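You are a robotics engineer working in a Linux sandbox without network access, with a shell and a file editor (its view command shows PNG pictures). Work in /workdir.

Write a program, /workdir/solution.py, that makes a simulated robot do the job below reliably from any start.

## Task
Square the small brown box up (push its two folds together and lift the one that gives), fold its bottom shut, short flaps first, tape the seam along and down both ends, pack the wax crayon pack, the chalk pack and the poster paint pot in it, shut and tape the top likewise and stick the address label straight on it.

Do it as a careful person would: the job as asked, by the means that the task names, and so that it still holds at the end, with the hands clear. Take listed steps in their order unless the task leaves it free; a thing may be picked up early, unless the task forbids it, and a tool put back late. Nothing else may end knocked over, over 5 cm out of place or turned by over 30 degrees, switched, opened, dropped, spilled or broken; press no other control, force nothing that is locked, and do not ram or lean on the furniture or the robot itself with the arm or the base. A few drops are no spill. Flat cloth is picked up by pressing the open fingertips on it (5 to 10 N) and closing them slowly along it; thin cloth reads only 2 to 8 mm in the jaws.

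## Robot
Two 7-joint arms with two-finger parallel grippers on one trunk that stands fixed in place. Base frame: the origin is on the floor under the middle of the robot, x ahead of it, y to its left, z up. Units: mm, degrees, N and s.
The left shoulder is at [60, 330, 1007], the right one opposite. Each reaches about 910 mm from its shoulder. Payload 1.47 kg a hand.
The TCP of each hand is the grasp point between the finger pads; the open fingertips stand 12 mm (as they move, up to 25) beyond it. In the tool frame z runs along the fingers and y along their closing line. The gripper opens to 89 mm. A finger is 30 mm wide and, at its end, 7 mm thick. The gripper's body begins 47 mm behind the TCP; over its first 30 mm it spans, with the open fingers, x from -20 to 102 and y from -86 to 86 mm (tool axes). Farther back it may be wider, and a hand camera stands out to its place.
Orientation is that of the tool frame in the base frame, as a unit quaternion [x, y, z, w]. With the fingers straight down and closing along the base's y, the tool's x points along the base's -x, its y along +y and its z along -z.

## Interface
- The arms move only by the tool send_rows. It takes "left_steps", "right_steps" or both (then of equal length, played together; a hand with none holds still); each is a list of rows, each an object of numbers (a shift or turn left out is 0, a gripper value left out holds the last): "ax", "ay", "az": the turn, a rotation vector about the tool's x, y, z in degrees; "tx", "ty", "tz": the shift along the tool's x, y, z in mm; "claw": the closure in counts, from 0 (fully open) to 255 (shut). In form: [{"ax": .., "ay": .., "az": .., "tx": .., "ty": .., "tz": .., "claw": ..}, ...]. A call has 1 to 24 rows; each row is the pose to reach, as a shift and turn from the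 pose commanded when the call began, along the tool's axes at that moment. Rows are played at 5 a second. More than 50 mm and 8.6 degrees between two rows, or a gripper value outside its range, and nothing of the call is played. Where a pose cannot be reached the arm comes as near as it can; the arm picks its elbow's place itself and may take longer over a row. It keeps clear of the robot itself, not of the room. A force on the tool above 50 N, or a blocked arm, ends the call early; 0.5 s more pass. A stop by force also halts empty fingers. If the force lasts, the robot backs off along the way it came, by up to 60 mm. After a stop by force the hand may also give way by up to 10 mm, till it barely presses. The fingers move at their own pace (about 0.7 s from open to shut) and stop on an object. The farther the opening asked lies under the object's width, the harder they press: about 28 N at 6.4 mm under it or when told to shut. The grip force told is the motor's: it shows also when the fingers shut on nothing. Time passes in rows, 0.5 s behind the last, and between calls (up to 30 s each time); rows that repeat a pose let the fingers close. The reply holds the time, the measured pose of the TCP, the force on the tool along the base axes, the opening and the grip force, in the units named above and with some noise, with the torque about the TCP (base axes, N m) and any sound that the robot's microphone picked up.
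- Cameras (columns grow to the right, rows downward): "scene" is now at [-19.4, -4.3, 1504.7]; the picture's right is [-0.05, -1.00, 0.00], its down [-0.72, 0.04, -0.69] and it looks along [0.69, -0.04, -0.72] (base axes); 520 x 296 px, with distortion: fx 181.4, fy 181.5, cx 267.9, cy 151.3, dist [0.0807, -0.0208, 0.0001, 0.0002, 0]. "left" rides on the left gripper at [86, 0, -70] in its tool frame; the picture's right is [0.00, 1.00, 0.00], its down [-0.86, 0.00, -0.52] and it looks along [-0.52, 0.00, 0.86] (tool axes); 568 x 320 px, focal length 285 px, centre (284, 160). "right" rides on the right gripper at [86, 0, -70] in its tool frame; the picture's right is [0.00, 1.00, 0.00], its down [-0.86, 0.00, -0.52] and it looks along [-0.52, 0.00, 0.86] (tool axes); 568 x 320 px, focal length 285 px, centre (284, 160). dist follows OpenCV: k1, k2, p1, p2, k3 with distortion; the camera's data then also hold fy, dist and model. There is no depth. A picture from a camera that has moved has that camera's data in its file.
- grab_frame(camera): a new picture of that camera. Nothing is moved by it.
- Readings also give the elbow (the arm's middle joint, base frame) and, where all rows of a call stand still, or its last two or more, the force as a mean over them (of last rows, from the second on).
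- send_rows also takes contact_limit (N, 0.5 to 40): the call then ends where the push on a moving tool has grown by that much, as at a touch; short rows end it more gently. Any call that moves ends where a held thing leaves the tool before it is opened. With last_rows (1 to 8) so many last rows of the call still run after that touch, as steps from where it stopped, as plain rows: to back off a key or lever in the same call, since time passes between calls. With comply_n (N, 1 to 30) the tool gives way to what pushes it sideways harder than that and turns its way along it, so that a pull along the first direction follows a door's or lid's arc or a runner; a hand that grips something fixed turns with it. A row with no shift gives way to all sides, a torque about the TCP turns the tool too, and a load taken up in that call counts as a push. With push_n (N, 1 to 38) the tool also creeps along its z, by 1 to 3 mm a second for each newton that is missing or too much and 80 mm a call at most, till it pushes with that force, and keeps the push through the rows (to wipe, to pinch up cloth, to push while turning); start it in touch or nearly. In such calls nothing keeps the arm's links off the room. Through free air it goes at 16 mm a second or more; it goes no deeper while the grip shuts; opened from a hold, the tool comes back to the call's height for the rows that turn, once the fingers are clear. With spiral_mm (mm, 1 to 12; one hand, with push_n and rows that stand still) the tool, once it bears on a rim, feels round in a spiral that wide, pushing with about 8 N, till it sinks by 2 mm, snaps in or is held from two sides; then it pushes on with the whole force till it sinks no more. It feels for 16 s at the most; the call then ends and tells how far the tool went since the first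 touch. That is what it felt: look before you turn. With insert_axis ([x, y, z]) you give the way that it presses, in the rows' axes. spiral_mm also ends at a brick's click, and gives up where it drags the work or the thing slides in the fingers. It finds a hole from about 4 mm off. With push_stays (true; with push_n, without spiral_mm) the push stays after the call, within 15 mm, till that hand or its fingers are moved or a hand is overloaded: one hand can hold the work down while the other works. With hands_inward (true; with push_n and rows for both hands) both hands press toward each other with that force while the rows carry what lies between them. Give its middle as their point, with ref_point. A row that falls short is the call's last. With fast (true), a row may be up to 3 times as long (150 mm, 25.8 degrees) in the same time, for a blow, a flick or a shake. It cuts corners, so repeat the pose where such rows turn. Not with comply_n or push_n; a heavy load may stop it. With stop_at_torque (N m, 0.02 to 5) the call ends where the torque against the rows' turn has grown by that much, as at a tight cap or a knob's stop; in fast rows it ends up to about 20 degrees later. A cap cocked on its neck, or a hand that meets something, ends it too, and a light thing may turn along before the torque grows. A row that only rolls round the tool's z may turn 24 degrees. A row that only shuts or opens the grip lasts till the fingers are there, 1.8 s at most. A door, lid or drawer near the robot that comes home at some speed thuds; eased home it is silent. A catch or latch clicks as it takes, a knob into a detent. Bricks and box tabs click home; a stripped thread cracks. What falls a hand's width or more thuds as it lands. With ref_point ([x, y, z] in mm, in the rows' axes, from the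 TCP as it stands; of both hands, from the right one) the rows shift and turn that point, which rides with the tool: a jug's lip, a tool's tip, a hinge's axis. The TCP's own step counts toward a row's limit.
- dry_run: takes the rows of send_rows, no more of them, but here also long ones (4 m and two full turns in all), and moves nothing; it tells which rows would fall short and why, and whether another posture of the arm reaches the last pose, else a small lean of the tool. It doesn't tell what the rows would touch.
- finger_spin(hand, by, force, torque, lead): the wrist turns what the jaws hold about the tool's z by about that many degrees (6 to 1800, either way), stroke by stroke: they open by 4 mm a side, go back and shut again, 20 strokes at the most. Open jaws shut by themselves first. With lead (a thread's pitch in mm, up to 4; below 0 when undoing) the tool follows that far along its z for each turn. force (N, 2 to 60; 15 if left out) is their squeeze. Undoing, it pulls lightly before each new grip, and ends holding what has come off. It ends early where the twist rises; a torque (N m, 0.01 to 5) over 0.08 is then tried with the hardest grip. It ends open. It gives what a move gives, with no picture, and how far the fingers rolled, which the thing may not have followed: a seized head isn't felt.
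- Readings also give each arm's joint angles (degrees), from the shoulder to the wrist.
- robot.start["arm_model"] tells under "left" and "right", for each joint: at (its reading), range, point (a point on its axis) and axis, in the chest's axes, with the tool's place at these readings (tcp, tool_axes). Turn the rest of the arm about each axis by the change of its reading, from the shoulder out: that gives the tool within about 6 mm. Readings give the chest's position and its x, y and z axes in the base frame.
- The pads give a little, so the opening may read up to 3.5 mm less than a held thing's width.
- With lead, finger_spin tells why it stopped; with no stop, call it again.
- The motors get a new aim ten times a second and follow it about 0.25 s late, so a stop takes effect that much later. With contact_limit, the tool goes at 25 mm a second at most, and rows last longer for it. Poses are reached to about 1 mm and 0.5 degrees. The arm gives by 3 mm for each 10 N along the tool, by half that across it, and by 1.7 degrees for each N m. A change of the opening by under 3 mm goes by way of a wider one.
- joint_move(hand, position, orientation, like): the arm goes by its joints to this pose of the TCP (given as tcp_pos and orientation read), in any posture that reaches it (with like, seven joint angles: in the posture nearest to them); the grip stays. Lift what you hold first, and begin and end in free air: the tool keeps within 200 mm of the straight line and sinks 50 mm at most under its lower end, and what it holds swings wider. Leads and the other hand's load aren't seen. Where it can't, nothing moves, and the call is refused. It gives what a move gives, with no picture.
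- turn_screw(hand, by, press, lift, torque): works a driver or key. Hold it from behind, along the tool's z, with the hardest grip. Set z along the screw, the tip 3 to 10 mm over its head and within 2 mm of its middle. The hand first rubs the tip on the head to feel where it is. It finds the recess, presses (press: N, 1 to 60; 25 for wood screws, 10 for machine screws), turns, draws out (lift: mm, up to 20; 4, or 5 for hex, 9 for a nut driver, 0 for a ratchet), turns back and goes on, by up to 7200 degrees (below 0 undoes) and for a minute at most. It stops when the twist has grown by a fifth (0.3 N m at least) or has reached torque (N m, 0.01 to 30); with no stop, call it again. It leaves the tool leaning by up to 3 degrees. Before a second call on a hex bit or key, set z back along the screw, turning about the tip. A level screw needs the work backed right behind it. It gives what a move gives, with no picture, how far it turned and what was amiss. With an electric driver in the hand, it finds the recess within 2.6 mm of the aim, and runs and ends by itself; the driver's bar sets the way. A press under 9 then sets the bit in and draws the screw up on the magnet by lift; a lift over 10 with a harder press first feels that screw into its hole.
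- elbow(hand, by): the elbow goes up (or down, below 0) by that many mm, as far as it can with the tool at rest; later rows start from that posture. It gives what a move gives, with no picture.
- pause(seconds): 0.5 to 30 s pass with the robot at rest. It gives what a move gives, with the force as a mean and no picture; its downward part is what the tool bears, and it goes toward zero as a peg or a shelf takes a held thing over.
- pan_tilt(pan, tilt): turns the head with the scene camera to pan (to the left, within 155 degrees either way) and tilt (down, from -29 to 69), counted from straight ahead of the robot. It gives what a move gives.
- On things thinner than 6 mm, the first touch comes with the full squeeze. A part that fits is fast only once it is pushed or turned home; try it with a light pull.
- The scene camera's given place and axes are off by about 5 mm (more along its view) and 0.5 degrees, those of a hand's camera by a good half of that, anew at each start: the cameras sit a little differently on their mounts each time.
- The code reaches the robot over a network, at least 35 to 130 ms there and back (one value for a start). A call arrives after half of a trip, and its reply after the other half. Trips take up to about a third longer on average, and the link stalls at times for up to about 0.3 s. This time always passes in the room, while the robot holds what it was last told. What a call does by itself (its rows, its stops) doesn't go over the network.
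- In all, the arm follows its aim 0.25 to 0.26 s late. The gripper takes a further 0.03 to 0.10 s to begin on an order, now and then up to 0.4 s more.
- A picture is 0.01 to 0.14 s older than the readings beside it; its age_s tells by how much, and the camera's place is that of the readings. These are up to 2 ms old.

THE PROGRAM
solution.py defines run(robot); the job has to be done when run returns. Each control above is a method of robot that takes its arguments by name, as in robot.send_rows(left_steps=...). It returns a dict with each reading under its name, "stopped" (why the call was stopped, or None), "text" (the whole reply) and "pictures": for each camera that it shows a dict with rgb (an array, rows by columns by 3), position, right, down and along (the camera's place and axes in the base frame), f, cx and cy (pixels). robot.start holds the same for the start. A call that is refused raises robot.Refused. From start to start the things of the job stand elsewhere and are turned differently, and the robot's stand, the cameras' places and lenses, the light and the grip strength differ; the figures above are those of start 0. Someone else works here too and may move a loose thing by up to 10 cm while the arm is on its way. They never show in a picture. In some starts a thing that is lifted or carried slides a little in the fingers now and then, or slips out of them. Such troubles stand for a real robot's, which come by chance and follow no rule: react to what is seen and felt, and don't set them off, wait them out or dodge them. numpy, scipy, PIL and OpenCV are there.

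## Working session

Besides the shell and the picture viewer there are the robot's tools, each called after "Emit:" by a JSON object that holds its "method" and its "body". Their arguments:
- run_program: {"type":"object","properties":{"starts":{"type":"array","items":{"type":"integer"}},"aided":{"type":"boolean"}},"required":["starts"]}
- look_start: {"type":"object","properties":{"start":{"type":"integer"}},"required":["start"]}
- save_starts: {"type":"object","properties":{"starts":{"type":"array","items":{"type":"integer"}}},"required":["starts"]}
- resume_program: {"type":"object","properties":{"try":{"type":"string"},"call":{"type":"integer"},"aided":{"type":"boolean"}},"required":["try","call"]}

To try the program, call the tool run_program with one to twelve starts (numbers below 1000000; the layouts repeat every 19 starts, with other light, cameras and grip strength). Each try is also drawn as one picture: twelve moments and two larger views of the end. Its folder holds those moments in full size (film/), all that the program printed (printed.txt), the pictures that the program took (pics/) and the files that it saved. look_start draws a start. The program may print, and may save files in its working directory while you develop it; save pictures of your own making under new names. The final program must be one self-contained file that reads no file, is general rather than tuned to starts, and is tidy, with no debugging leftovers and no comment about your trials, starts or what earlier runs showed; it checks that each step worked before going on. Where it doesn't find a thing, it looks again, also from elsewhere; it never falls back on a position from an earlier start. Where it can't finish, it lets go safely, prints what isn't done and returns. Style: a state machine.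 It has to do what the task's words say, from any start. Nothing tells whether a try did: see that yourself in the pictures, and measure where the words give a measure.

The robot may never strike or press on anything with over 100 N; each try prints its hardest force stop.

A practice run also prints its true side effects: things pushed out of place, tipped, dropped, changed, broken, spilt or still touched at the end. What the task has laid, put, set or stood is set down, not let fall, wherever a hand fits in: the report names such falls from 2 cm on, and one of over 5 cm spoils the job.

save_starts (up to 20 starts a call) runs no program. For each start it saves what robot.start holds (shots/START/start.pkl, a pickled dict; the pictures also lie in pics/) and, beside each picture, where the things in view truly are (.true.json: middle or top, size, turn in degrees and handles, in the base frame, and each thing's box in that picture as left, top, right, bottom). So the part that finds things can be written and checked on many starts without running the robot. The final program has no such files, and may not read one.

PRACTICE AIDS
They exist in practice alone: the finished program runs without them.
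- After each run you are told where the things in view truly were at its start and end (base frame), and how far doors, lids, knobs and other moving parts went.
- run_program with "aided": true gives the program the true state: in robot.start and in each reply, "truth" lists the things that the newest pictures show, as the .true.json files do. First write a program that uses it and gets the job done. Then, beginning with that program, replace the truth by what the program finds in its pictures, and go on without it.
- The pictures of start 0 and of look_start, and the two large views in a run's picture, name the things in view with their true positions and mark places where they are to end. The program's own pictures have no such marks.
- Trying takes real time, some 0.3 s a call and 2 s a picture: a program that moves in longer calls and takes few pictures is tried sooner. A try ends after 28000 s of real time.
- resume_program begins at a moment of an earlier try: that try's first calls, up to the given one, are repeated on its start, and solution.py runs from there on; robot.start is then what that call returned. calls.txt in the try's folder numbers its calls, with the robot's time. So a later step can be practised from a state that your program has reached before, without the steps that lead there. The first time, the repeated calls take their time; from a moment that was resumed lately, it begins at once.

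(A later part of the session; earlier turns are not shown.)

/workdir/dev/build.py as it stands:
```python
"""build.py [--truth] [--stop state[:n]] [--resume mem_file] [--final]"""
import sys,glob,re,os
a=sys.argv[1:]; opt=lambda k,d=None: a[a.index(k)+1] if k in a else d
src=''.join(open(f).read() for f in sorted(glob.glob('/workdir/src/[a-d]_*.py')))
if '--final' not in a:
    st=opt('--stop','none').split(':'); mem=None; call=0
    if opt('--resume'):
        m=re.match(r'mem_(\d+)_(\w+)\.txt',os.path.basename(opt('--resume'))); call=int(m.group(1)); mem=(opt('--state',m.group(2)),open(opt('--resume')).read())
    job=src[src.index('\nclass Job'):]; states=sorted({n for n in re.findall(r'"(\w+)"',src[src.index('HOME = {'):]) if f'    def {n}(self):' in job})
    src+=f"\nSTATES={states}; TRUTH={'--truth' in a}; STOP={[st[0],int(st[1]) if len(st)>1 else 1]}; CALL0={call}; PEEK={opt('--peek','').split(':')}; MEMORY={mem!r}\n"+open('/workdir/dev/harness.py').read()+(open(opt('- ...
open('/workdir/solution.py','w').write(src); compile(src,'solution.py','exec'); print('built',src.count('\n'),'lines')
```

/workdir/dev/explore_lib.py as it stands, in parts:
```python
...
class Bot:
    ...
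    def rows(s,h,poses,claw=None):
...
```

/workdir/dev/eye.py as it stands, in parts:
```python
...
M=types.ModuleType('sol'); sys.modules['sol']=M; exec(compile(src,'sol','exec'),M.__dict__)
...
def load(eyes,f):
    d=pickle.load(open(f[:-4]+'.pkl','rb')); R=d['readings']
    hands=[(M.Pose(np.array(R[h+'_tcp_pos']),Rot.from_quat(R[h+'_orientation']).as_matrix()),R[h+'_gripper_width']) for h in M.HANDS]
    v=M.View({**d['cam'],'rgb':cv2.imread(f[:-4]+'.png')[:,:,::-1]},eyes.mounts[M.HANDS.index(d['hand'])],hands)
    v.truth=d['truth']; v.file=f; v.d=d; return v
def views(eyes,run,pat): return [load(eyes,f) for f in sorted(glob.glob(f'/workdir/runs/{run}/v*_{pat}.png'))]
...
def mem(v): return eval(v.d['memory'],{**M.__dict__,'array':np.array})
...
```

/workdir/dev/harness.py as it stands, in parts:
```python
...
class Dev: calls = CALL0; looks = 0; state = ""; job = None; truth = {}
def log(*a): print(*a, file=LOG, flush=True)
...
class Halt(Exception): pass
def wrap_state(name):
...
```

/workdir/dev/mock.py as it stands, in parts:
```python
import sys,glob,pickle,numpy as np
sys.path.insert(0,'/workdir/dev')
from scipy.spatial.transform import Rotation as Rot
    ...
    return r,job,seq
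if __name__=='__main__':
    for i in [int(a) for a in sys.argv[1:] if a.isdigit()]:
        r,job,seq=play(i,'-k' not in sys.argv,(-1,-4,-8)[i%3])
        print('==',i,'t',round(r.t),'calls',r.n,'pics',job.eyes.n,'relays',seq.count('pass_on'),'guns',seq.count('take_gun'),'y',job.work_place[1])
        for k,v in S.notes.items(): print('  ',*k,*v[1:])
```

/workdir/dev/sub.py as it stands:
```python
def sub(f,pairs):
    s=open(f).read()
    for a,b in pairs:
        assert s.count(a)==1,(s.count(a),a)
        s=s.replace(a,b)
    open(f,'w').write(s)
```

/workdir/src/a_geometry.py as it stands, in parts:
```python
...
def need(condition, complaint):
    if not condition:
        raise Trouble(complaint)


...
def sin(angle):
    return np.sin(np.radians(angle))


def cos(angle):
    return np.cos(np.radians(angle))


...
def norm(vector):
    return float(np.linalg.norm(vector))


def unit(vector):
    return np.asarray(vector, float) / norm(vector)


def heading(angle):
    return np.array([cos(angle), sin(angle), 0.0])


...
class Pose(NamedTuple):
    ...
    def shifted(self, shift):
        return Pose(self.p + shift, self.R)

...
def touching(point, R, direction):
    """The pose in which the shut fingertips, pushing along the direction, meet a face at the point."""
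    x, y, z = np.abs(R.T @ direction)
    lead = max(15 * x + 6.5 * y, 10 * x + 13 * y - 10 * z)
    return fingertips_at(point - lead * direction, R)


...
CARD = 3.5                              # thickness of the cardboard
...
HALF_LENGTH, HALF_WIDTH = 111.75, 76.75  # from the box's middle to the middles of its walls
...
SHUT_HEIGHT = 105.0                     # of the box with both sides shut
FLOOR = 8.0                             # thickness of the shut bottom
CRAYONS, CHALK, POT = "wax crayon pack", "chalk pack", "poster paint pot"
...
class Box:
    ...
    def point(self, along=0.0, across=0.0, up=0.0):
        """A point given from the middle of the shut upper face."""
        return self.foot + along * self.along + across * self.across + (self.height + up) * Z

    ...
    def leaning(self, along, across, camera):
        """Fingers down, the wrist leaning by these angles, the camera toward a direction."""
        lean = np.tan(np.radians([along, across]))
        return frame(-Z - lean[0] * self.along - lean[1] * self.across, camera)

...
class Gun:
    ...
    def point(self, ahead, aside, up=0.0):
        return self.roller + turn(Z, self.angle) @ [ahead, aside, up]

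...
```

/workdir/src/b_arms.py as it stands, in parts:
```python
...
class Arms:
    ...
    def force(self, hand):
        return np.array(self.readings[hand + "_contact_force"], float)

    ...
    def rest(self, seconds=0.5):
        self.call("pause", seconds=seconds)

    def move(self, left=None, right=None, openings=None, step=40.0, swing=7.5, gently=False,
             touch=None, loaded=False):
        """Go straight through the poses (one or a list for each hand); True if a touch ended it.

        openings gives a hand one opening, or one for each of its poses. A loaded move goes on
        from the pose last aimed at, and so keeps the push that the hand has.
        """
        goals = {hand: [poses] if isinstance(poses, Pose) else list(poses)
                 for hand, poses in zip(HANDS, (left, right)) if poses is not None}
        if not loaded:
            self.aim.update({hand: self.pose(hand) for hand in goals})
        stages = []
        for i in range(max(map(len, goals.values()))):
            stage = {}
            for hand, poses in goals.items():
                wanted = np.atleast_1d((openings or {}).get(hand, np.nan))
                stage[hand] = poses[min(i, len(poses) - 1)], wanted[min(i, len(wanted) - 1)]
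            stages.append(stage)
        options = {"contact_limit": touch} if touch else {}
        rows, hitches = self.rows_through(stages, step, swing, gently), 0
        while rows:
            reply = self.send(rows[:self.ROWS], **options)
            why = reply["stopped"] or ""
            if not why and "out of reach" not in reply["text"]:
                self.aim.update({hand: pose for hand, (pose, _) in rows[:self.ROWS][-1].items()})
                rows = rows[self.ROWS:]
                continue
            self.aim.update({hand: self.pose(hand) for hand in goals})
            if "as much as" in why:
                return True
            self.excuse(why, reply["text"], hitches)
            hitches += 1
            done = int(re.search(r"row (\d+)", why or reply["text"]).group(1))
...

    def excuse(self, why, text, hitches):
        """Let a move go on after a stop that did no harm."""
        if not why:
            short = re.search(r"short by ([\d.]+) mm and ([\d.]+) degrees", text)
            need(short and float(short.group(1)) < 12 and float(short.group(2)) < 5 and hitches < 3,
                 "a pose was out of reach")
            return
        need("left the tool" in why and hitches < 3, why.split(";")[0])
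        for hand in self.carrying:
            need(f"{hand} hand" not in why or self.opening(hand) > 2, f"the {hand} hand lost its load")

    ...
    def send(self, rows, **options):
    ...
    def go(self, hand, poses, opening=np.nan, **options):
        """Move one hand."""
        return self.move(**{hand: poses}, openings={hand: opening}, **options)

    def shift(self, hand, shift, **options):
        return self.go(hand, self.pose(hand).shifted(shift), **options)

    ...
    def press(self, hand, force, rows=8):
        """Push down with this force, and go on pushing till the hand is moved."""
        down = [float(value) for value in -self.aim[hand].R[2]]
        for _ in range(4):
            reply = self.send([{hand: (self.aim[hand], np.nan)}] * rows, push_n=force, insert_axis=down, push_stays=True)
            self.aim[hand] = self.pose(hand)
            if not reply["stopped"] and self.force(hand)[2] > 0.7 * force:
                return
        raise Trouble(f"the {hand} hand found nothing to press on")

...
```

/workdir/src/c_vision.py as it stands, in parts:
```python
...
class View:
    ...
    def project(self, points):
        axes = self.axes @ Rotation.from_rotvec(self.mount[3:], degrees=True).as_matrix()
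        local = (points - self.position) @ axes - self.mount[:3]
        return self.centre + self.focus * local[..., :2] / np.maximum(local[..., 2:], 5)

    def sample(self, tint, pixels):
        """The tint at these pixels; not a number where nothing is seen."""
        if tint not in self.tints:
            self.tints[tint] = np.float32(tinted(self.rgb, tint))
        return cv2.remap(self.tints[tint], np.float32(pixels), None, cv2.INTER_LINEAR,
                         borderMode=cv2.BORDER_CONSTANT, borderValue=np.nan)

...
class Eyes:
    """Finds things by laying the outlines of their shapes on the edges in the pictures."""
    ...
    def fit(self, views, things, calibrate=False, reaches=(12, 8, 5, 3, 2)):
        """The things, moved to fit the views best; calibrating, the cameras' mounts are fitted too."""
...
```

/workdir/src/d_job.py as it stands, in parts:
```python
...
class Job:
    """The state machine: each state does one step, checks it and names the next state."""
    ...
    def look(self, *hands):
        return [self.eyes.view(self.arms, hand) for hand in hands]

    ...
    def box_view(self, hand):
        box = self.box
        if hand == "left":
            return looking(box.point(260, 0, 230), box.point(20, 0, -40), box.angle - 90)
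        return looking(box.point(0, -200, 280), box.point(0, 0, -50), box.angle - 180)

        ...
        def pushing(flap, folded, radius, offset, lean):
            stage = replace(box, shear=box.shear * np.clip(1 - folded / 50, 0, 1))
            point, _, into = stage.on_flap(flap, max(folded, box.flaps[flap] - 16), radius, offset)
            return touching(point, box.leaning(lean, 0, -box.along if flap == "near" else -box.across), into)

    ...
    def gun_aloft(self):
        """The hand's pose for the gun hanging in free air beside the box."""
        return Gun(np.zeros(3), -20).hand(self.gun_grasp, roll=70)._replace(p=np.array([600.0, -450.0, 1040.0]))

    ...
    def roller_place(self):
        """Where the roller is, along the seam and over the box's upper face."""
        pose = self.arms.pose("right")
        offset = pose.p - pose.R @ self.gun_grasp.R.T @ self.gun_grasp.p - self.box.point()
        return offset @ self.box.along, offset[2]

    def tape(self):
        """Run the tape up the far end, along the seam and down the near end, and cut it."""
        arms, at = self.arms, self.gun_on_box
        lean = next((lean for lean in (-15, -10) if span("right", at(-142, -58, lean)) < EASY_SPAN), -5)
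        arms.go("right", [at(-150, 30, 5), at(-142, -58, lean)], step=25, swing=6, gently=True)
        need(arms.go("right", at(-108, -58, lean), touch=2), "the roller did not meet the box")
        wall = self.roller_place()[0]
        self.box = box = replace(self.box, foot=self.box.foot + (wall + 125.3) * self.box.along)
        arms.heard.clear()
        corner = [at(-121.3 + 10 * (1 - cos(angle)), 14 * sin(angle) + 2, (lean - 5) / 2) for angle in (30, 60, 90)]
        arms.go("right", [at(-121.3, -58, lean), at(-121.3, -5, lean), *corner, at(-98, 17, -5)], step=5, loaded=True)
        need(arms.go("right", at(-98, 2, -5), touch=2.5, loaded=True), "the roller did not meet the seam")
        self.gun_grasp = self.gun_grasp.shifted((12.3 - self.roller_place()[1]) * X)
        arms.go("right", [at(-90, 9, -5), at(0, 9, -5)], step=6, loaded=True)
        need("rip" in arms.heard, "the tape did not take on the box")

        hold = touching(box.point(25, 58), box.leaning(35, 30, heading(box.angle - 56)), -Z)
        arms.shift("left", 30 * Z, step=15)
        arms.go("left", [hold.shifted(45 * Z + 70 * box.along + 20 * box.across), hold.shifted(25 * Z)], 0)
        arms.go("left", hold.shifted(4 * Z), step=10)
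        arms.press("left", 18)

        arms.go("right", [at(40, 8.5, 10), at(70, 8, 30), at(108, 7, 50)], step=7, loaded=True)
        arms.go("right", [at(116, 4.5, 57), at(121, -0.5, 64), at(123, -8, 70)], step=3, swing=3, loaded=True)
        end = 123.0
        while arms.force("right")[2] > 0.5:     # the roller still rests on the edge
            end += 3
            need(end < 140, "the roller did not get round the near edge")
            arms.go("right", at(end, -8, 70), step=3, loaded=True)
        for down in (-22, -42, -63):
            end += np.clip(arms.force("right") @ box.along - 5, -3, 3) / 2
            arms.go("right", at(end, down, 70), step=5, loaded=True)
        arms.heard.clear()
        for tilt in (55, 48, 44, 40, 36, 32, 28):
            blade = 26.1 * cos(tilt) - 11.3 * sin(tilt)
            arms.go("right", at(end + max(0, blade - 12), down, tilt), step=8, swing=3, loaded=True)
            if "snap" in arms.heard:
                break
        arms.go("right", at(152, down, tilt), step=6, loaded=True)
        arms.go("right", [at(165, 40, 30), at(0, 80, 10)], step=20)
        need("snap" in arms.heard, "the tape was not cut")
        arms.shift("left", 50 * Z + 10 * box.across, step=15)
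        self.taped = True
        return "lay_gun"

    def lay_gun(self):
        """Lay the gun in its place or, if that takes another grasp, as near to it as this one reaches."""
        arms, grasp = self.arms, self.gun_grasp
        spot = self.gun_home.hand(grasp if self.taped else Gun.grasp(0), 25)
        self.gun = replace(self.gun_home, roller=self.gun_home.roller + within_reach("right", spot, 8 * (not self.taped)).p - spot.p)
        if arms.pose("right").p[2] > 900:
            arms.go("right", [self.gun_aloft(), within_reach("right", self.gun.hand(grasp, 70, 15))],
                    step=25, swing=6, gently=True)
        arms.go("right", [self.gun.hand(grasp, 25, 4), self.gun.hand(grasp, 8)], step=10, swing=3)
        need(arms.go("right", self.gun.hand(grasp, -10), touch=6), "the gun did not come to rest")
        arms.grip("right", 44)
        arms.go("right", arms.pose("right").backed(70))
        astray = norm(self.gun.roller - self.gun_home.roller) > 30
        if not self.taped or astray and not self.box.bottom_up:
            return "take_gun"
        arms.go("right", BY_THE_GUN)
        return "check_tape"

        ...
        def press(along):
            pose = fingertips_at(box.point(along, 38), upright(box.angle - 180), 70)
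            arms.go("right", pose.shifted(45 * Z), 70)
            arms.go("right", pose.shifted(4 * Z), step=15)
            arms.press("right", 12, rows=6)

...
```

View /workdir/m.png

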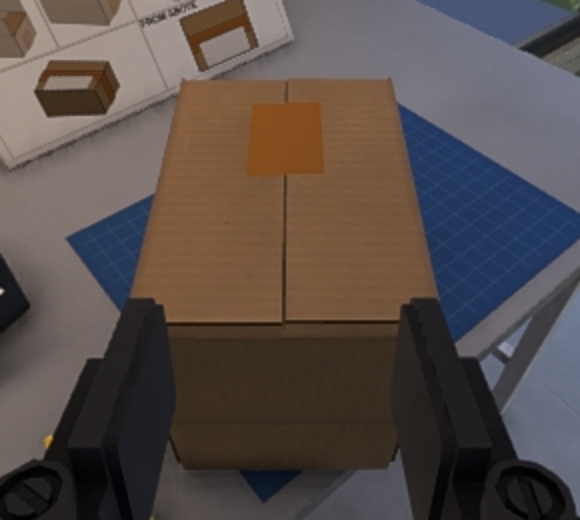

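```bash
cd /workdir; cat > dev/t2.py <<'E'
from eye import *
e=M.Eyes(); v=views(e,sys.argv[1],'tape_l')[-1]; m=mem(v); e.mounts[:]=m['mounts']; box=m['job']['box']; box=e.fit([v],[box])[0]
S=np.arange(-120,121,3.); P=v.project(np.array([box.point(s,10) for s in S])); t=v.sample('brown',P[:,None])[:,0]
print(' '.join(f'{s:.0f}:{x:.1f}' for s,x in zip(S,t)))
E
dev/py dev/t2.py 059_start20; for r in runs/0[0-5]*; do grep -h -m1 -o "right_gripper_force: [12][0-9]\.[0-9]" $r/log.txt $r/printed.txt 2>/dev/null | head -1 | sed "s|^|$r |"; done; dev/py - <<'E'
import glob,pickle,collections
G=collections.defaultdict(list)
for f in glob.glob('/workdir/runs/0*/v*.pkl'):
    try: R=pickle.load(open(f,'rb'))['readings']
    except Exception: continue
    for h in('left','right'):
        if R.get(h+'_gripper_force',0)>12: G[f.split('/')[-2].split('_')[1],h].append(R[h+'_gripper_force'])
print({k:round(max(v),1) for k,v in sorted(G.items())})
E
```

```text
-120:0.1 -117:0.1 -114:0.2 -111:0.4 -108:0.9 -105:1.3 -102:1.5 -99:1.5 -96:1.5 -93:1.5 -90:1.6 -87:1.6 -84:1.6 -81:1.8 -78:2.2 -75:2.7 -72:2.9 -69:2.9 -66:2.9 -63:2.9 -60:2.9 -57:2.9 -54:2.9 -51:2.9 -48:2.9 -45:2.9 -42:2.9 -39:2.9 -36:2.9 -33:2.9 -30:2.9 -27:2.9 -24:2.9 -21:2.9 -18:2.9 -15:2.9 -12:2.9 -9:2.9 -6:2.9 -3:2.5 0:1.9 3:1.6 6:1.5 9:1.6 12:1.6 15:1.6 18:1.5 21:1.5 24:1.6 27:1.6 30:1.6 33:1.5 36:1.5 39:1.5 42:1.5 45:1.5 48:1.6 51:1.5 54:1.5 57:1.5 60:1.5 63:1.5 66:1.5 69:1.5 72:1.5 75:1.5 78:1.5 81:1.5 84:1.5 87:1.5 90:1.5 93:1.5 96:1.5 99:1.5 102:1.5 105:1.4 108:2.2 111:1.5 114:1.5 117:1.3 120:1.2
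runs/006_start16 right_gripper_force: 27.7
runs/057_start20 right_gripper_force: 27.7
runs/057_start26 right_gripper_force: 20.5
{('start0', 'left'): 21.0, ('start0', 'right'): 28.3, ('start1', 'left'): 21.2, ('start1', 'right'): 25.7, ('start20', 'right'): 28.3, ('start23', 'left'): 20.3, ('start23', 'right'): 20.5, ('start26', 'left'): 17.4, ('start26', 'right'): 15.1, ('start4', 'left'): 22.9, ('start4', 'right'): 23.0, ('start5', 'left'): 18.1, ('start5', 'right'): 16.6, ('start7', 'left'): 12.7, ('start7', 'right'): 14.7, ('start9', 'left'): 23.3, ('start9', 'right'): 26.3}
```

```bash
cd /workdir; dev/py - <<'E'
import sys,re; sys.path.insert(0,'/workdir/dev')
from sub import sub
sub('/workdir/src/b_arms.py',[('''             touch=None, loaded=False):''','''             touch=None, loaded=False, push=None):'''),
('''        from the pose last aimed at, and so keeps the push that the hand has.
''','''        from the pose last aimed at, and so keeps the push that the hand has. push is a force
        that the one moving hand keeps up on its way.
'''),
('''        while rows:
            reply = self.send(rows[:self.ROWS], **options)
''','''        while rows:
            if push is not None:
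                options = self.pushing(*goals, push)
            reply = self.send(rows[:self.ROWS], **options)
'''),
('''    def excuse(self''','''    def pushing(self, hand, force):
        return {"push_n": norm(force), "insert_axis": [float(value) for value in unit(force) @ self.aim[hand].R]}

    def excuse(self'''),
('''        down = [float(value) for value in -self.aim[hand].R[2]]
''',''),
('''push_n=force, insert_axis=down, push_stays=True)''','''push_stays=True, **self.pushing(hand, -force * Z))''')])
f='/workdir/src/d_job.py'; s=open(f).read()
a=s.index('    def tape(self):'); b=s.index('    def lay_gun(self):')
s=s[:a]+'''    def tape(self):
        """Run the tape up the far end, along the seam and down the near end, and cut it.

        The fingers bear little torque, so the gun always points about the way that it presses.
        """
        arms, at, box = self.arms, self.gun_on_box, self.box
        end, depth = HALF_LENGTH + CARD / 2 + ROLLER, -55 if box.bottom_up else -44
        arms.go("right", [at(-150, 50, -25), at(-145, 10, -62)], step=25, swing=6, gently=True)
        need(not arms.go("right", at(-145, depth, -62), touch=4), "the gun did not get down the far end")
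        need(arms.go("right", at(-105, depth, -62), touch=2), "the roller did not meet the box")
        self.gun_grasp = self.gun_grasp.shifted(-(end + self.roller_place()[0]) / sin(62) * X)
        arms.heard.clear()
        arms.go("right", [at(-end, depth, -62)] * 6 + [at(-end, -3, -70)], step=4, push=6.5 * box.along)
        need("rip" in arms.heard, "the tape did not take on the box")
        arms.go("right", [at(-end - 4, 4, -60), at(-end, 16, -35), at(-106, 19, -5)], step=5)
        need(arms.go("right", at(-106, 0, -5), touch=2.5), "the roller did not meet the seam")
        self.gun_grasp = self.gun_grasp.shifted((ROLLER - self.roller_place()[1]) * X)
        arms.go("right", [at(-106, ROLLER, -5)] * 4 + [at(0, ROLLER, -5)], step=6, push=-4 * Z)

        hold = touching(box.point(25, 58), box.leaning(35, 30, heading(box.angle - 56)), -Z)
        arms.shift("left", 30 * Z, step=15)
        arms.go("left", [hold.shifted(45 * Z + 70 * box.along + 20 * box.across), hold.shifted(25 * Z)], 0)
        arms.go("left", hold.shifted(4 * Z), step=10)
        arms.press("left", 20)

        arms.go("right", [at(40, ROLLER, 10), at(70, ROLLER, 25), at(107, ROLLER, 40)], step=6, push=-3 * Z)
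        arms.go("right", [at(end - 4, 17, 60), at(end + 6, 8, 80), at(end + 7, -9, 92)], step=5)
        arms.go("right", [at(end + 7, -9, 92)] * 8 + [at(end + 7, -58, 92)], step=4, push=-6.5 * box.along)
        end = self.roller_place()[0]
        need("snap" not in arms.heard, "the tape tore")
        arms.go("right", at(end + 1, -58, 92))
        for tilt in (55, 48, 44, 40, 36, 32, 28):
            blade = 26.1 * cos(tilt) - 11.3 * sin(tilt)
            arms.go("right", at(end + max(0, blade - 12), -58, tilt), step=8, swing=3, loaded=True)
            if "snap" in arms.heard:
                break
        arms.go("right", at(152, -58, tilt), step=6, loaded=True)
        arms.go("right", [at(165, 40, 30), at(0, 80, 10)], step=20)
        need("snap" in arms.heard, "the tape was not cut")
        arms.shift("left", 50 * Z + 10 * box.across, step=15)
        self.taped = True
        return "lay_gun"

'''+s[b:]
open(f,'w').write(s)
sub('/workdir/src/a_geometry.py',[('''FLOOR = 8.0 ''','''ROLLER = 12.0                           # radius of the tape gun's roller\nFLOOR = 8.0 ''')])
sub('/workdir/dev/mock.py',[("if __name__=='__main__':\n","if __name__=='__main__':\n    for a in sys.argv[1:]:\n        if '=' in a: exec(a,M.__dict__)\n")])
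E
for a in 57 48 42; do echo "######## $a"; dev/py dev/mock.py 0 7 -k WORK_ANGLE=$a. | cut -c1-130; done
```

```text
######## 57
== 0 t 873 calls 352 pics 41 relays 2 guns 2 y -234.81730376948684
   tape1 r sv 2 L1157 [ -7.  87. -84.  31. 174.  92. 139.]
   tape1 r ik 24 L1155 [ -7.  92. -81.  29. 174.  87. 154.]
   tape1 r j5 1 L1157 [ -8.  87. -85.  28. 174.  92. 138.]
   tape1 r j4 6 L1176 [135.  33. -98. 175. 163.  91. -44.]
   lay_gun1 r j3 1 L1201 [ 160.  -12. -174.   87.   -1.   81.   46.]
   check_tape1 r j3 1 L1205 [ 160.  -12. -174.   87.   -1.   81.   47.]
   check_tape1 r j1 2 L1209 [ 173.   -6. -172.   85.   -1.   89.  125.]
   turn_over1 r j1 1 L1231 [ 174.   -9. -171.   87.   -1.   84.  127.]
   turn_over1 r j3 6 L1247 [ 149.   -7. -169.   92.   -1.   81.   60.]
   turn_over1 l sv 17 L1258 [-35.   7.  42. 133.  25. -19. -25.]
   fetch1 r j1 1 L1330 [ 174.  -24. -143.   88.  -15.   73.   74.]
   fetch1 r sv 0 L1330 [174. -68. -91.  65. -69.  98.  59.]
   fetch1 r ik 24 L1330 [174. -61. -97.  62. -61.  97.  58.]
   pack1 r j1 1 L1391 [174. -62. -95.  62. -63.  99.  56.]
   pack1 r sv 0 L1391 [173. -69. -92.  67. -70.  97.  60.]
   pack1 r ik 31 L1391 [ 173.  -58. -101.   62.  -57.   94.   57.]
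   fetch3 r j1 1 L1330 [174. -61. -96.  66. -61.  97.  61.]
   fetch3 r sv 0 L1330 [174. -63. -91.  66. -65.  99.  61.]
   pack2 r j1 1 L1391 [174. -64. -90.  65. -66. 101.  61.]
   pack2 r ik 17 L1391 [ 173.  -57. -100.   66.  -56.   94.   60.]
   pack2 r sv 1 L1391 [174. -64. -90.  65. -66. 101.  61.]
   fetch5 r j1 5 L1330 [170. -65. -87.  73. -66. 100.  36.]
   pack3 r j1 4 L1391 [171. -64. -87.  72. -66. 101.  36.]
   tape2 r sv 0 L1157 [-23.  92. -83.  -1. 174.  79. 126.]
   tape2 r ik 328 L1169 [  6. 109.  61.  -1.  37. 127.  -6.]
   tape2 r j5 1 L1157 [-20.  94. -83.   4. 174.  81. 133.]
   tape2 r j4 2 L1157 [-23.  91. -83.  -1. 173.  80. 123.]
   tape2 r j2 1 L1176 [  3. 117. 174.  -1. -63. 126.  -3.]
   tape2 r j3 1 L1169 [  7. 117. 174.  -1. -67. 127. -29.]
   lay_gun2 r ik 159 L1192 [-17.  74. 174.  -1. -87. 111.  95.]
   lay_gun2 r j3 1 L1192 [-17.  74. 174.  -1. -87. 111.  95.]
   lay_gun2 r sv 0 L1192 [-17.  74. 174.  -1. -87. 111.  95.]
   lay_gun2 r j4 2 L1192 [-29.  76. 173.  -1. -91. 123.  44.]
   check_tape2 r ik 78 L1209 [  3.  59.  97.  -1. -96. 137. 125.]
   check_tape2 r j4 2 L1205 [-12.  59.  92.  -1. -92. 133.  48.]
   check_tape2 r sv 0 L1205 [ -1.  59.  92.  -1. -91. 137. 105.]
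   stick_label1 r ik 146 L1440 [-10.  70. 122.  -1. -88. 126. 119.]
   stick_label1 r j4 2 L1437 [  3.  59.  96.  -1. -95. 138. 125.]
   stick_label1 r sv 0 L1458 [ 13.  76.  92.  -1. -92. 113. 134.]
== 7 t 992 calls 407 pics 50 relays 3 guns 5 y -237.86058147591564
   tape1 r sv 2 L1155 [ -3.  94. -79.  37. 174.  92. 142.]
   tape1 r ik 31 L1155 [ -9.  93. -81.  26. 173.  81. 154.]
   tape1 r j5 1 L1158 [ 31.  82. -96.  91. 174. 114. 101.]
   lay_gun2 r j3 1 L1201 [ 157.  -32. -174.   79.   -3.   69.    0.]
   check_tape1 r j3 1 L1205 [ 160.  -12. -174.   87.   -1.   81.   47.]
   check_tape1 r j1 1 L1209 [ 174.  -11. -173.   78.   -1.   91.  128.]
   turn_over1 r j1 1 L1231 [ 174.  -12. -171.   80.   -2.   88.  129.]
   turn_over1 l sv 17 L1258 [-37.   8.  44. 133.  26. -19. -26.]
   fetch2 r j1 1 L1330 [ 174.  -57. -101.   66.  -55.   94.  -92.]
   fetch2 r sv 9 L1330 [ 174.  -57. -101.   66.  -55.   94.  -92.]
   pack1 r j1 1 L1391 [174. -58. -98.  65. -58.  96. -91.]
   pack1 r sv 6 L1391 [174. -58. -98.  65. -58.  96. -91.]
   fetch4 r j1 1 L1330 [174. -61. -97.  61. -61.  98.  62.]
   fetch4 r sv 1 L1338 [174. -83. -86.  65. -86.  95.  60.]
   fetch4 r ik 35 L1330 [ 174.  -60. -100.   59.  -59.   95.   57.]
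   pack2 r ik 42 L1391 [174. -65. -99.  61. -64.  92.  58.]
   pack2 r j1 1 L1391 [174. -88. -78.  63. -93. 101.  61.]
   pack2 r sv 5 L1391 [174. -60. -99.  59. -60.  97.  55.]
   fetch6 r j1 1 L1330 [174. -61. -97.  62. -61.  98.  36.]
   fetch6 r sv 0 L1330 [174. -72. -91.  66. -73.  96.  31.]
   fetch6 r ik 40 L1330 [ 174.  -60. -101.   60.  -58.   94.   28.]
   pack3 r j1 1 L1391 [174. -73. -92.  67. -74.  95.  31.]
   pack3 r sv 0 L1391 [174. -64. -92.  60. -67. 101.  16.]
   pack3 r ik 44 L1391 [ 174.  -59. -100.   59.  -58.   94.   28.]
   tape2 r sv 0 L1157 [-22.  90. -84.  -2. 174.  78. 119.]
   tape2 r ik 312 L1169 [  6. 111.  66.  -2.  34. 124. -10.]
   tape2 r j5 1 L1157 [-11.  89. -84.  21. 174.  88. 123.]
   tape2 r j4 1 L1157 [-22.  90. -84.  -2. 174.  80. 116.]
   tape2 r j2 1 L1169 [  8. 117. 108.  -2.  -1. 124. -26.]
   tape2 r j3 1 L1169 [  5. 117. 174.  -2. -67. 125. -30.]
   lay_gun4 r ik 143 L1192 [-16.  75. 174.  -2. -87. 107.  94.]
   lay_gun4 r j3 1 L1192 [-16.  75. 174.  -2. -87. 107.  94.]
   lay_gun4 r sv 0 L1192 [-16.  75. 174.  -2. -87. 107.  94.]
   lay_gun4 r j4 1 L1192 [-28.  76. 173.  -2. -90. 120.  50.]
   take_gun5 r ik 53 L1116 [-12.  59.  94.  -2. -95. 133.  47.]
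   take_gun5 r j4 1 L1116 [ -17.   81.  104.   -2. -104.  101.  -31.]
   take_gun5 r sv 0 L1116 [-12.  59.  94.  -2. -95. 133.  47.]
######## 48
== 0 t 873 calls 351 pics 41 relays 2 guns 2 y -234.81730376948684
   tape1 r j5 1 L1169 [ -3. -24.  48. 166. 174.  61. -61.]
   tape1 r sv 0 L1170 [ 19.  -0.  22. 166. 173.  76. -90.]
   turn_over1 l sv 17 L1258 [-36.   7.  42. 133.  25. -19. -25.]
   tape2 r sv 1 L1157 [-20.  90. -24.  22. 120.  78. 138.]
   tape2 r ik 7 L1155 [-21.  90. -16.  23. 113.  77. 138.]
   tape2 r j5 6 L1169 [ 32.  16.   5. 165. 169.  91. -94.]
== 7 t 993 calls 406 pics 50 relays 3 guns 5 y -237.86058147591564
   tape1 r sv 0 L1169 [ 61.   0. -22. 160. 174.  70. -90.]
   tape1 r j5 1 L1169 [ -6. -15.  46. 159. 174.  59. -67.]
   turn_over1 l sv 17 L1258 [-37.   8.  43. 133.  26. -19. -26.]
   tape2 r sv 0 L1176 [  9. 117. 174.  -1. -69. 111. -38.]
   tape2 r ik 316 L1169 [  6. 105.  37.  -1.  60. 115.   3.]
   tape2 r j5 1 L1155 [-12. 100. -77.  22. 174.  83. 138.]
   tape2 r j4 2 L1157 [-25.  94. -82.  -1. 173.  73. 131.]
   tape2 r j2 1 L1176 [  8. 117. 174.  -1. -54. 114.  -8.]
   tape2 r j3 1 L1169 [ 11. 117. 174.  -1. -58. 114. -33.]
   lay_gun4 r ik 167 L1192 [-16.  74. 174.  -1. -90. 103.  96.]
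   lay_gun4 r j3 1 L1192 [-16.  74. 174.  -1. -90. 103.  96.]
   lay_gun4 r j4 2 L1192 [-31.  77. 172.  -1. -91. 122.  36.]
   take_gun5 r ik 53 L1116 [-12.  59.  92.  -1. -92. 133.  47.]
   take_gun5 r j4 2 L1116 [-17.  82.  98.  -1. -98. 101. -31.]
######## 42
== 0 t 878 calls 351 pics 41 relays 2 guns 2 y -234.81730376948684
   fold_long_flaps1 l j5 7 L1076 [ -10.   57.   65.  114. -168.   62.   49.]
   tape1 r j5 1 L1180 [ 71. -36. -39. 144. 174.  23. -46.]
   tape1 r sv 0 L1169 [ 116.  -96.  -97.  158.  174.   54. -174.]
   tape1 r ik 11 L1169 [-23. -38.  66. 158. 174.  50. -35.]
   tape1 r j7 1 L1169 [ 116.  -96.  -97.  158.  174.   54. -174.]
   lay_gun1 r j6 1 L1201 [ 163.  -53. -171.   27.  172.  -94. -141.]
   lay_gun1 r sv 0 L1192 [ 134.  -81.  -76.   26.  152.  -94. -167.]
   lay_gun1 r ik 189 L1194 [ 132.  -81.  -98.   29.  108.  -81. -174.]
   lay_gun1 r j7 1 L1194 [ 132.  -81.  -98.   29.  108.  -81. -174.]
   lay_gun1 r j5 3 L1201 [ 160.  -58. -171.   31.  172.  -83. -165.]
   check_tape1 r ik 113 L1205 [ 167.  -28. -172.   54.  172.  -94.  -48.]
   check_tape1 r j6 1 L1205 [ 164.  -51. -171.   27.  172.  -94. -132.]
   check_tape1 r sv 0 L1206 [ 163.  -50. -154.   31.  174.  -94.  -61.]
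   check_tape1 r j5 1 L1206 [ 163.  -50. -154.   31.  174.  -94.  -61.]
   turn_over1 r ik 101 L1252 [ 169.  -71.  -78.   31.   93.  -94. -111.]
   turn_over1 r j6 1 L1260 [ 172.  -57. -119.   42.  127.  -94.  -56.]
   turn_over1 r sv 0 L1247 [ 169.  -48. -171.   37.  173.  -94.  -84.]
   turn_over1 r j3 1 L1252 [ 168.  -47. -174.   34.  173.  -94. -117.]
   turn_over1 r j1 3 L1252 [172. -72. -91.  42.  89. -87. -92.]
   turn_over1 l sv 17 L1258 [-33.   7.  39. 133.  23. -19. -23.]
   spread_flaps1 r j6 1 L1270 [ 173.  -49. -142.   43.  153.  -94.  -58.]
   spread_flaps1 r j1 1 L1271 [174. -79. -98.  41. 103. -94. -98.]
   spread_flaps1 r sv 0 L1270 [ 173.  -54. -131.   41.  142.  -94.  -74.]
   spread_flaps1 r ik 22 L1275 [ 174.  -61. -114.   41.  125.  -93. -101.]
   fetch1 r j6 3 L1329 [ 170.  -38. -152.   54.  163.  -92.  -30.]
   fetch1 r j1 1 L1330 [ 174.  -41. -148.   53.  160.  -91.  -41.]
   fetch1 r sv 0 L1330 [ 174.  -77.  -71.   73.   90.  -93. -109.]
   fetch1 r ik 219 L1346 [ 174.  -82. -100.   53.   99.  -80.  -99.]
   pack1 r ik 228 L1391 [ 174.  -61.  -98.   44.  114.  -81. -106.]
   pack1 r j1 1 L1399 [ 174.  -79.  -97.   40.  103.  -94. -128.]
   pack1 r sv 0 L1399 [ 174.  -67. -109.   36.  118.  -94. -134.]
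   pack1 r j6 1 L1393 [ 174.  -77.  -99.   40.  105.  -94. -129.]
   fetch3 r j1 1 L1330 [ 174.  -39. -154.   54.  164.  -90.  -39.]
   fetch3 r sv 0 L1330 [ 174.  -74.  -75.   71.   95.  -93. -100.]
   fetch3 r ik 205 L1346 [174. -85. -78.  55.  83. -91. -97.]
   pack2 r ik 222 L1391 [ 174.  -67.  -77.   46.   96.  -89. -101.]
   pack2 r j1 1 L1391 [174. -83. -79.  54.  85. -90. -97.]
   pack2 r sv 0 L1400 [ 173.  -46. -148.   44.  158.  -94.  -61.]
   pack2 r j6 1 L1400 [ 173.  -46. -148.   44.  158.  -94.  -61.]
   fetch5 r j6 4 L1329 [ 171.  -37. -156.   54.  166.  -91.  -31.]
   fetch5 r j1 1 L1330 [ 174.  -39. -149.   56.  161.  -89.  -54.]
   fetch5 r sv 0 L1330 [ 174.  -63.  -94.   63.  114.  -93. -122.]
   fetch5 r ik 78 L1330 [ 174.  -73.  -76.   74.   98.  -93. -169.]
   pack3 r ik 387 L1399 [ 103.  -47.  -84.  107.   94.  -56. -174.]
   pack3 r j1 1 L1400 [ 174.  -37. -162.   54.  169.  -91.  -34.]
   pack3 r sv 0 L1391 [ 134.  -78.  -72.  105.   76.  -93. -174.]
   pack3 r j7 1 L1391 [ 119.  -63.  -80.   96.   96.  -76. -174.]
   pack3 r j6 2 L1400 [ 166.  -55. -117.   45.  132.  -93. -158.]
   fold_short_flaps2 r j1 1 L1029 [ 174.  -37. -162.   54.  169.  -91.  -34.]
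   fold_short_flaps2 r ik 61 L1042 [ 174.  -63. -126.   31.  119.  -83.  -22.]
   fold_short_flaps2 r sv 0 L1050 [ 174.  -78. -105.   27.  108.  -94.  -23.]
   fold_short_flaps2 r j6 1 L1050 [ 174.  -78. -105.   27.  108.  -94.  -23.]
   fold_long_flaps2 l j5 2 L1076 [ -10.   67.   63.  112. -173.   63.   55.]
   fold_long_flaps2 r j6 1 L1080 [ 161.  -60. -107.   56.  123.  -94.  -53.]
   fold_long_flaps2 r sv 0 L1095 [ 174.  -58. -130.   39.  139.  -94.  -75.]
   fold_long_flaps2 r ik 16 L1093 [ 171.  -70. -102.   42.  112.  -94. -100.]
   fold_long_flaps2 r j1 1 L1095 [ 174.  -58. -130.   39.  139.  -94.  -75.]
   take_gun2 r j6 1 L1116 [ 163.  -41. -139.   52.  154.  -94.  -34.]
   take_gun2 r sv 0 L1116 [ 163.  -47. -172.   34.  174.  -94. -133.]
   take_gun2 r ik 27 L1116 [ 163.  -47. -172.   34.  174.  -94. -133.]
   tape2 r j5 1 L1169 [126. -15. -90. 161. 174.  70. -88.]
   tape2 r sv 2 L1169 [ 31.  -7.   5. 161. 174.  64. -63.]
   tape2 r j1 7 L1173 [ 168.  -46. -139.  154.  160.   91. -122.]
   lay_gun2 r j6 2 L1192 [ 133.  -89.  -49.   39.  128.  -93. -150.]
   lay_gun2 r sv 0 L1192 [ 134.  -80.  -80.   26.  155.  -93. -168.]
   lay_gun2 r ik 169 L1194 [ 131.  -91.  -77.   39.   81.  -89. -166.]
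   lay_gun2 r j7 1 L1194 [ 137.  -87.  -93.   42.   89.  -81. -174.]
   check_tape2 r ik 92 L1206 [ 156.  -71. -101.   30.  121.  -94.  -67.]
   check_tape2 r j6 1 L1206 [ 166.  -52. -156.   35.  172.  -94.  -53.]
   check_tape2 r sv 0 L1206 [ 164.  -57. -155.   30.  174.  -94.  -62.]
   check_tape2 r j1 1 L1205 [ 174.  -40. -169.   48.  173.  -93.  -55.]
   check_tape2 r j5 1 L1206 [ 164.  -57. -155.   30.  174.  -94.  -62.]
   stick_label1 r j1 2 L1437 [ 173.  -37. -160.   54.  168.  -91.  -33.]
   stick_label1 r j5 1 L1440 [ 116.  -30. -109.  103.  174.  -39.  -41.]
   stick_label1 r ik 47 L1458 [171. -74. -92.  39.  99. -91. -11.]
   stick_label1 r j6 1 L1461 [ 125.  -38. -109.   70.  144.  -94. -172.]
   stick_label1 r sv 6 L1460 [ 172.  -45. -148.   46.  158.  -93.  -28.]
== 7 t 998 calls 406 pics 50 relays 3 guns 5 y -237.86058147591564
   fold_long_flaps1 l j5 1 L1076 [ -12.   62.   66.  107. -174.   54.   46.]
   fold_long_flaps1 l sv 17 L1084 [ -12.   62.   66.  107. -173.   53.   46.]
   tape1 l sv 3 L1182 [ 19.  79.  87.  20. -49.  73.  22.]
   tape1 r j5 1 L1176 [-56.  27.  88. 153. 174.  61. -91.]
   tape1 r sv 0 L1169 [-42. -73.  83. 151. 174.  52.   7.]
   tape1 r ik 53 L1170 [-39. -93. 101. 145. 174.  41.   9.]
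   tape1 l ik 14 L1182 [ 19.  72.  54.  22. -15.  71.  18.]
   lay_gun2 r j6 1 L1192 [ -46.   87.  127.   34.  132.  -94. -152.]
   lay_gun2 r sv 0 L1192 [ -46.   81.  103.   26.  152.  -94. -167.]
   lay_gun2 r ik 224 L1194 [ -52.   83.   82.   39.  101.  -79. -173.]
   lay_gun2 r j7 2 L1194 [ -52.   81.   79.   39.  104.  -77. -173.]
   check_tape1 l ik 222 L1205 [ 25.  68. 122.  11. -90.  98. -21.]
   check_tape1 l sv 5 L1205 [25. 75. 45. 11. -8. 75. 16.]
   check_tape1 r ik 68 L1206 [-32.  71.  99.  31. 116. -94. -59.]
   check_tape1 r j6 1 L1205 [-15.  40.  23.  42. 165. -94. -79.]
   check_tape1 r sv 1 L1209 [-13.  48.  31.  31. 165. -94. -44.]
   turn_over1 r ik 74 L1252 [  -1.   69.   85.   33.   90.  -88. -102.]
   turn_over1 r j6 1 L1231 [ -5.  39.  23.  42. 165. -94. -28.]
   turn_over1 r sv 1 L1231 [ -1.  46.  19.  35. 166. -94. -28.]
   turn_over1 r j5 1 L1247 [ -2.  56.   7.  27. 174. -91. -57.]
   turn_over1 l sv 17 L1258 [-34.   7.  40. 133.  23. -19. -23.]
   spread_flaps1 r ik 86 L1271 [-19.  67.  69.  71. 118. -81. -87.]
   spread_flaps1 r j6 2 L1276 [  5.  55.   8.  28. 173. -93. -82.]
   spread_flaps1 r sv 0 L1276 [  5.  55.   8.  28. 173. -93. -82.]
   spread_flaps1 r j5 1 L1275 [   9.   60.    7.   30.  174.  -83. -120.]
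   fetch2 r ik 494 L1330 [ -54.   61.   97.  107.   96.  -70. -174.]
   fetch2 r j6 2 L1329 [ -2.  43.  10.  42. 173. -93. -37.]
   fetch2 r sv 0 L1329 [ -2.  43.  10.  42. 173. -93. -37.]
   fetch2 r j5 1 L1330 [  17.   57.    7.   28.  174.  -93. -157.]
   fetch2 r j7 1 L1330 [  -7.   70.   99.   78.   95.  -93. -174.]
   fold_long_flaps2 l j5 2 L1076 [ -11.   71.   66.  106. -173.   56.   55.]
   tape2 r sv 0 L1169 [  4.   1.  32. 157. 173.  68. -70.]
   tape2 r j5 1 L1169 [  4.   3.  32. 158. 174.  70. -74.]
```

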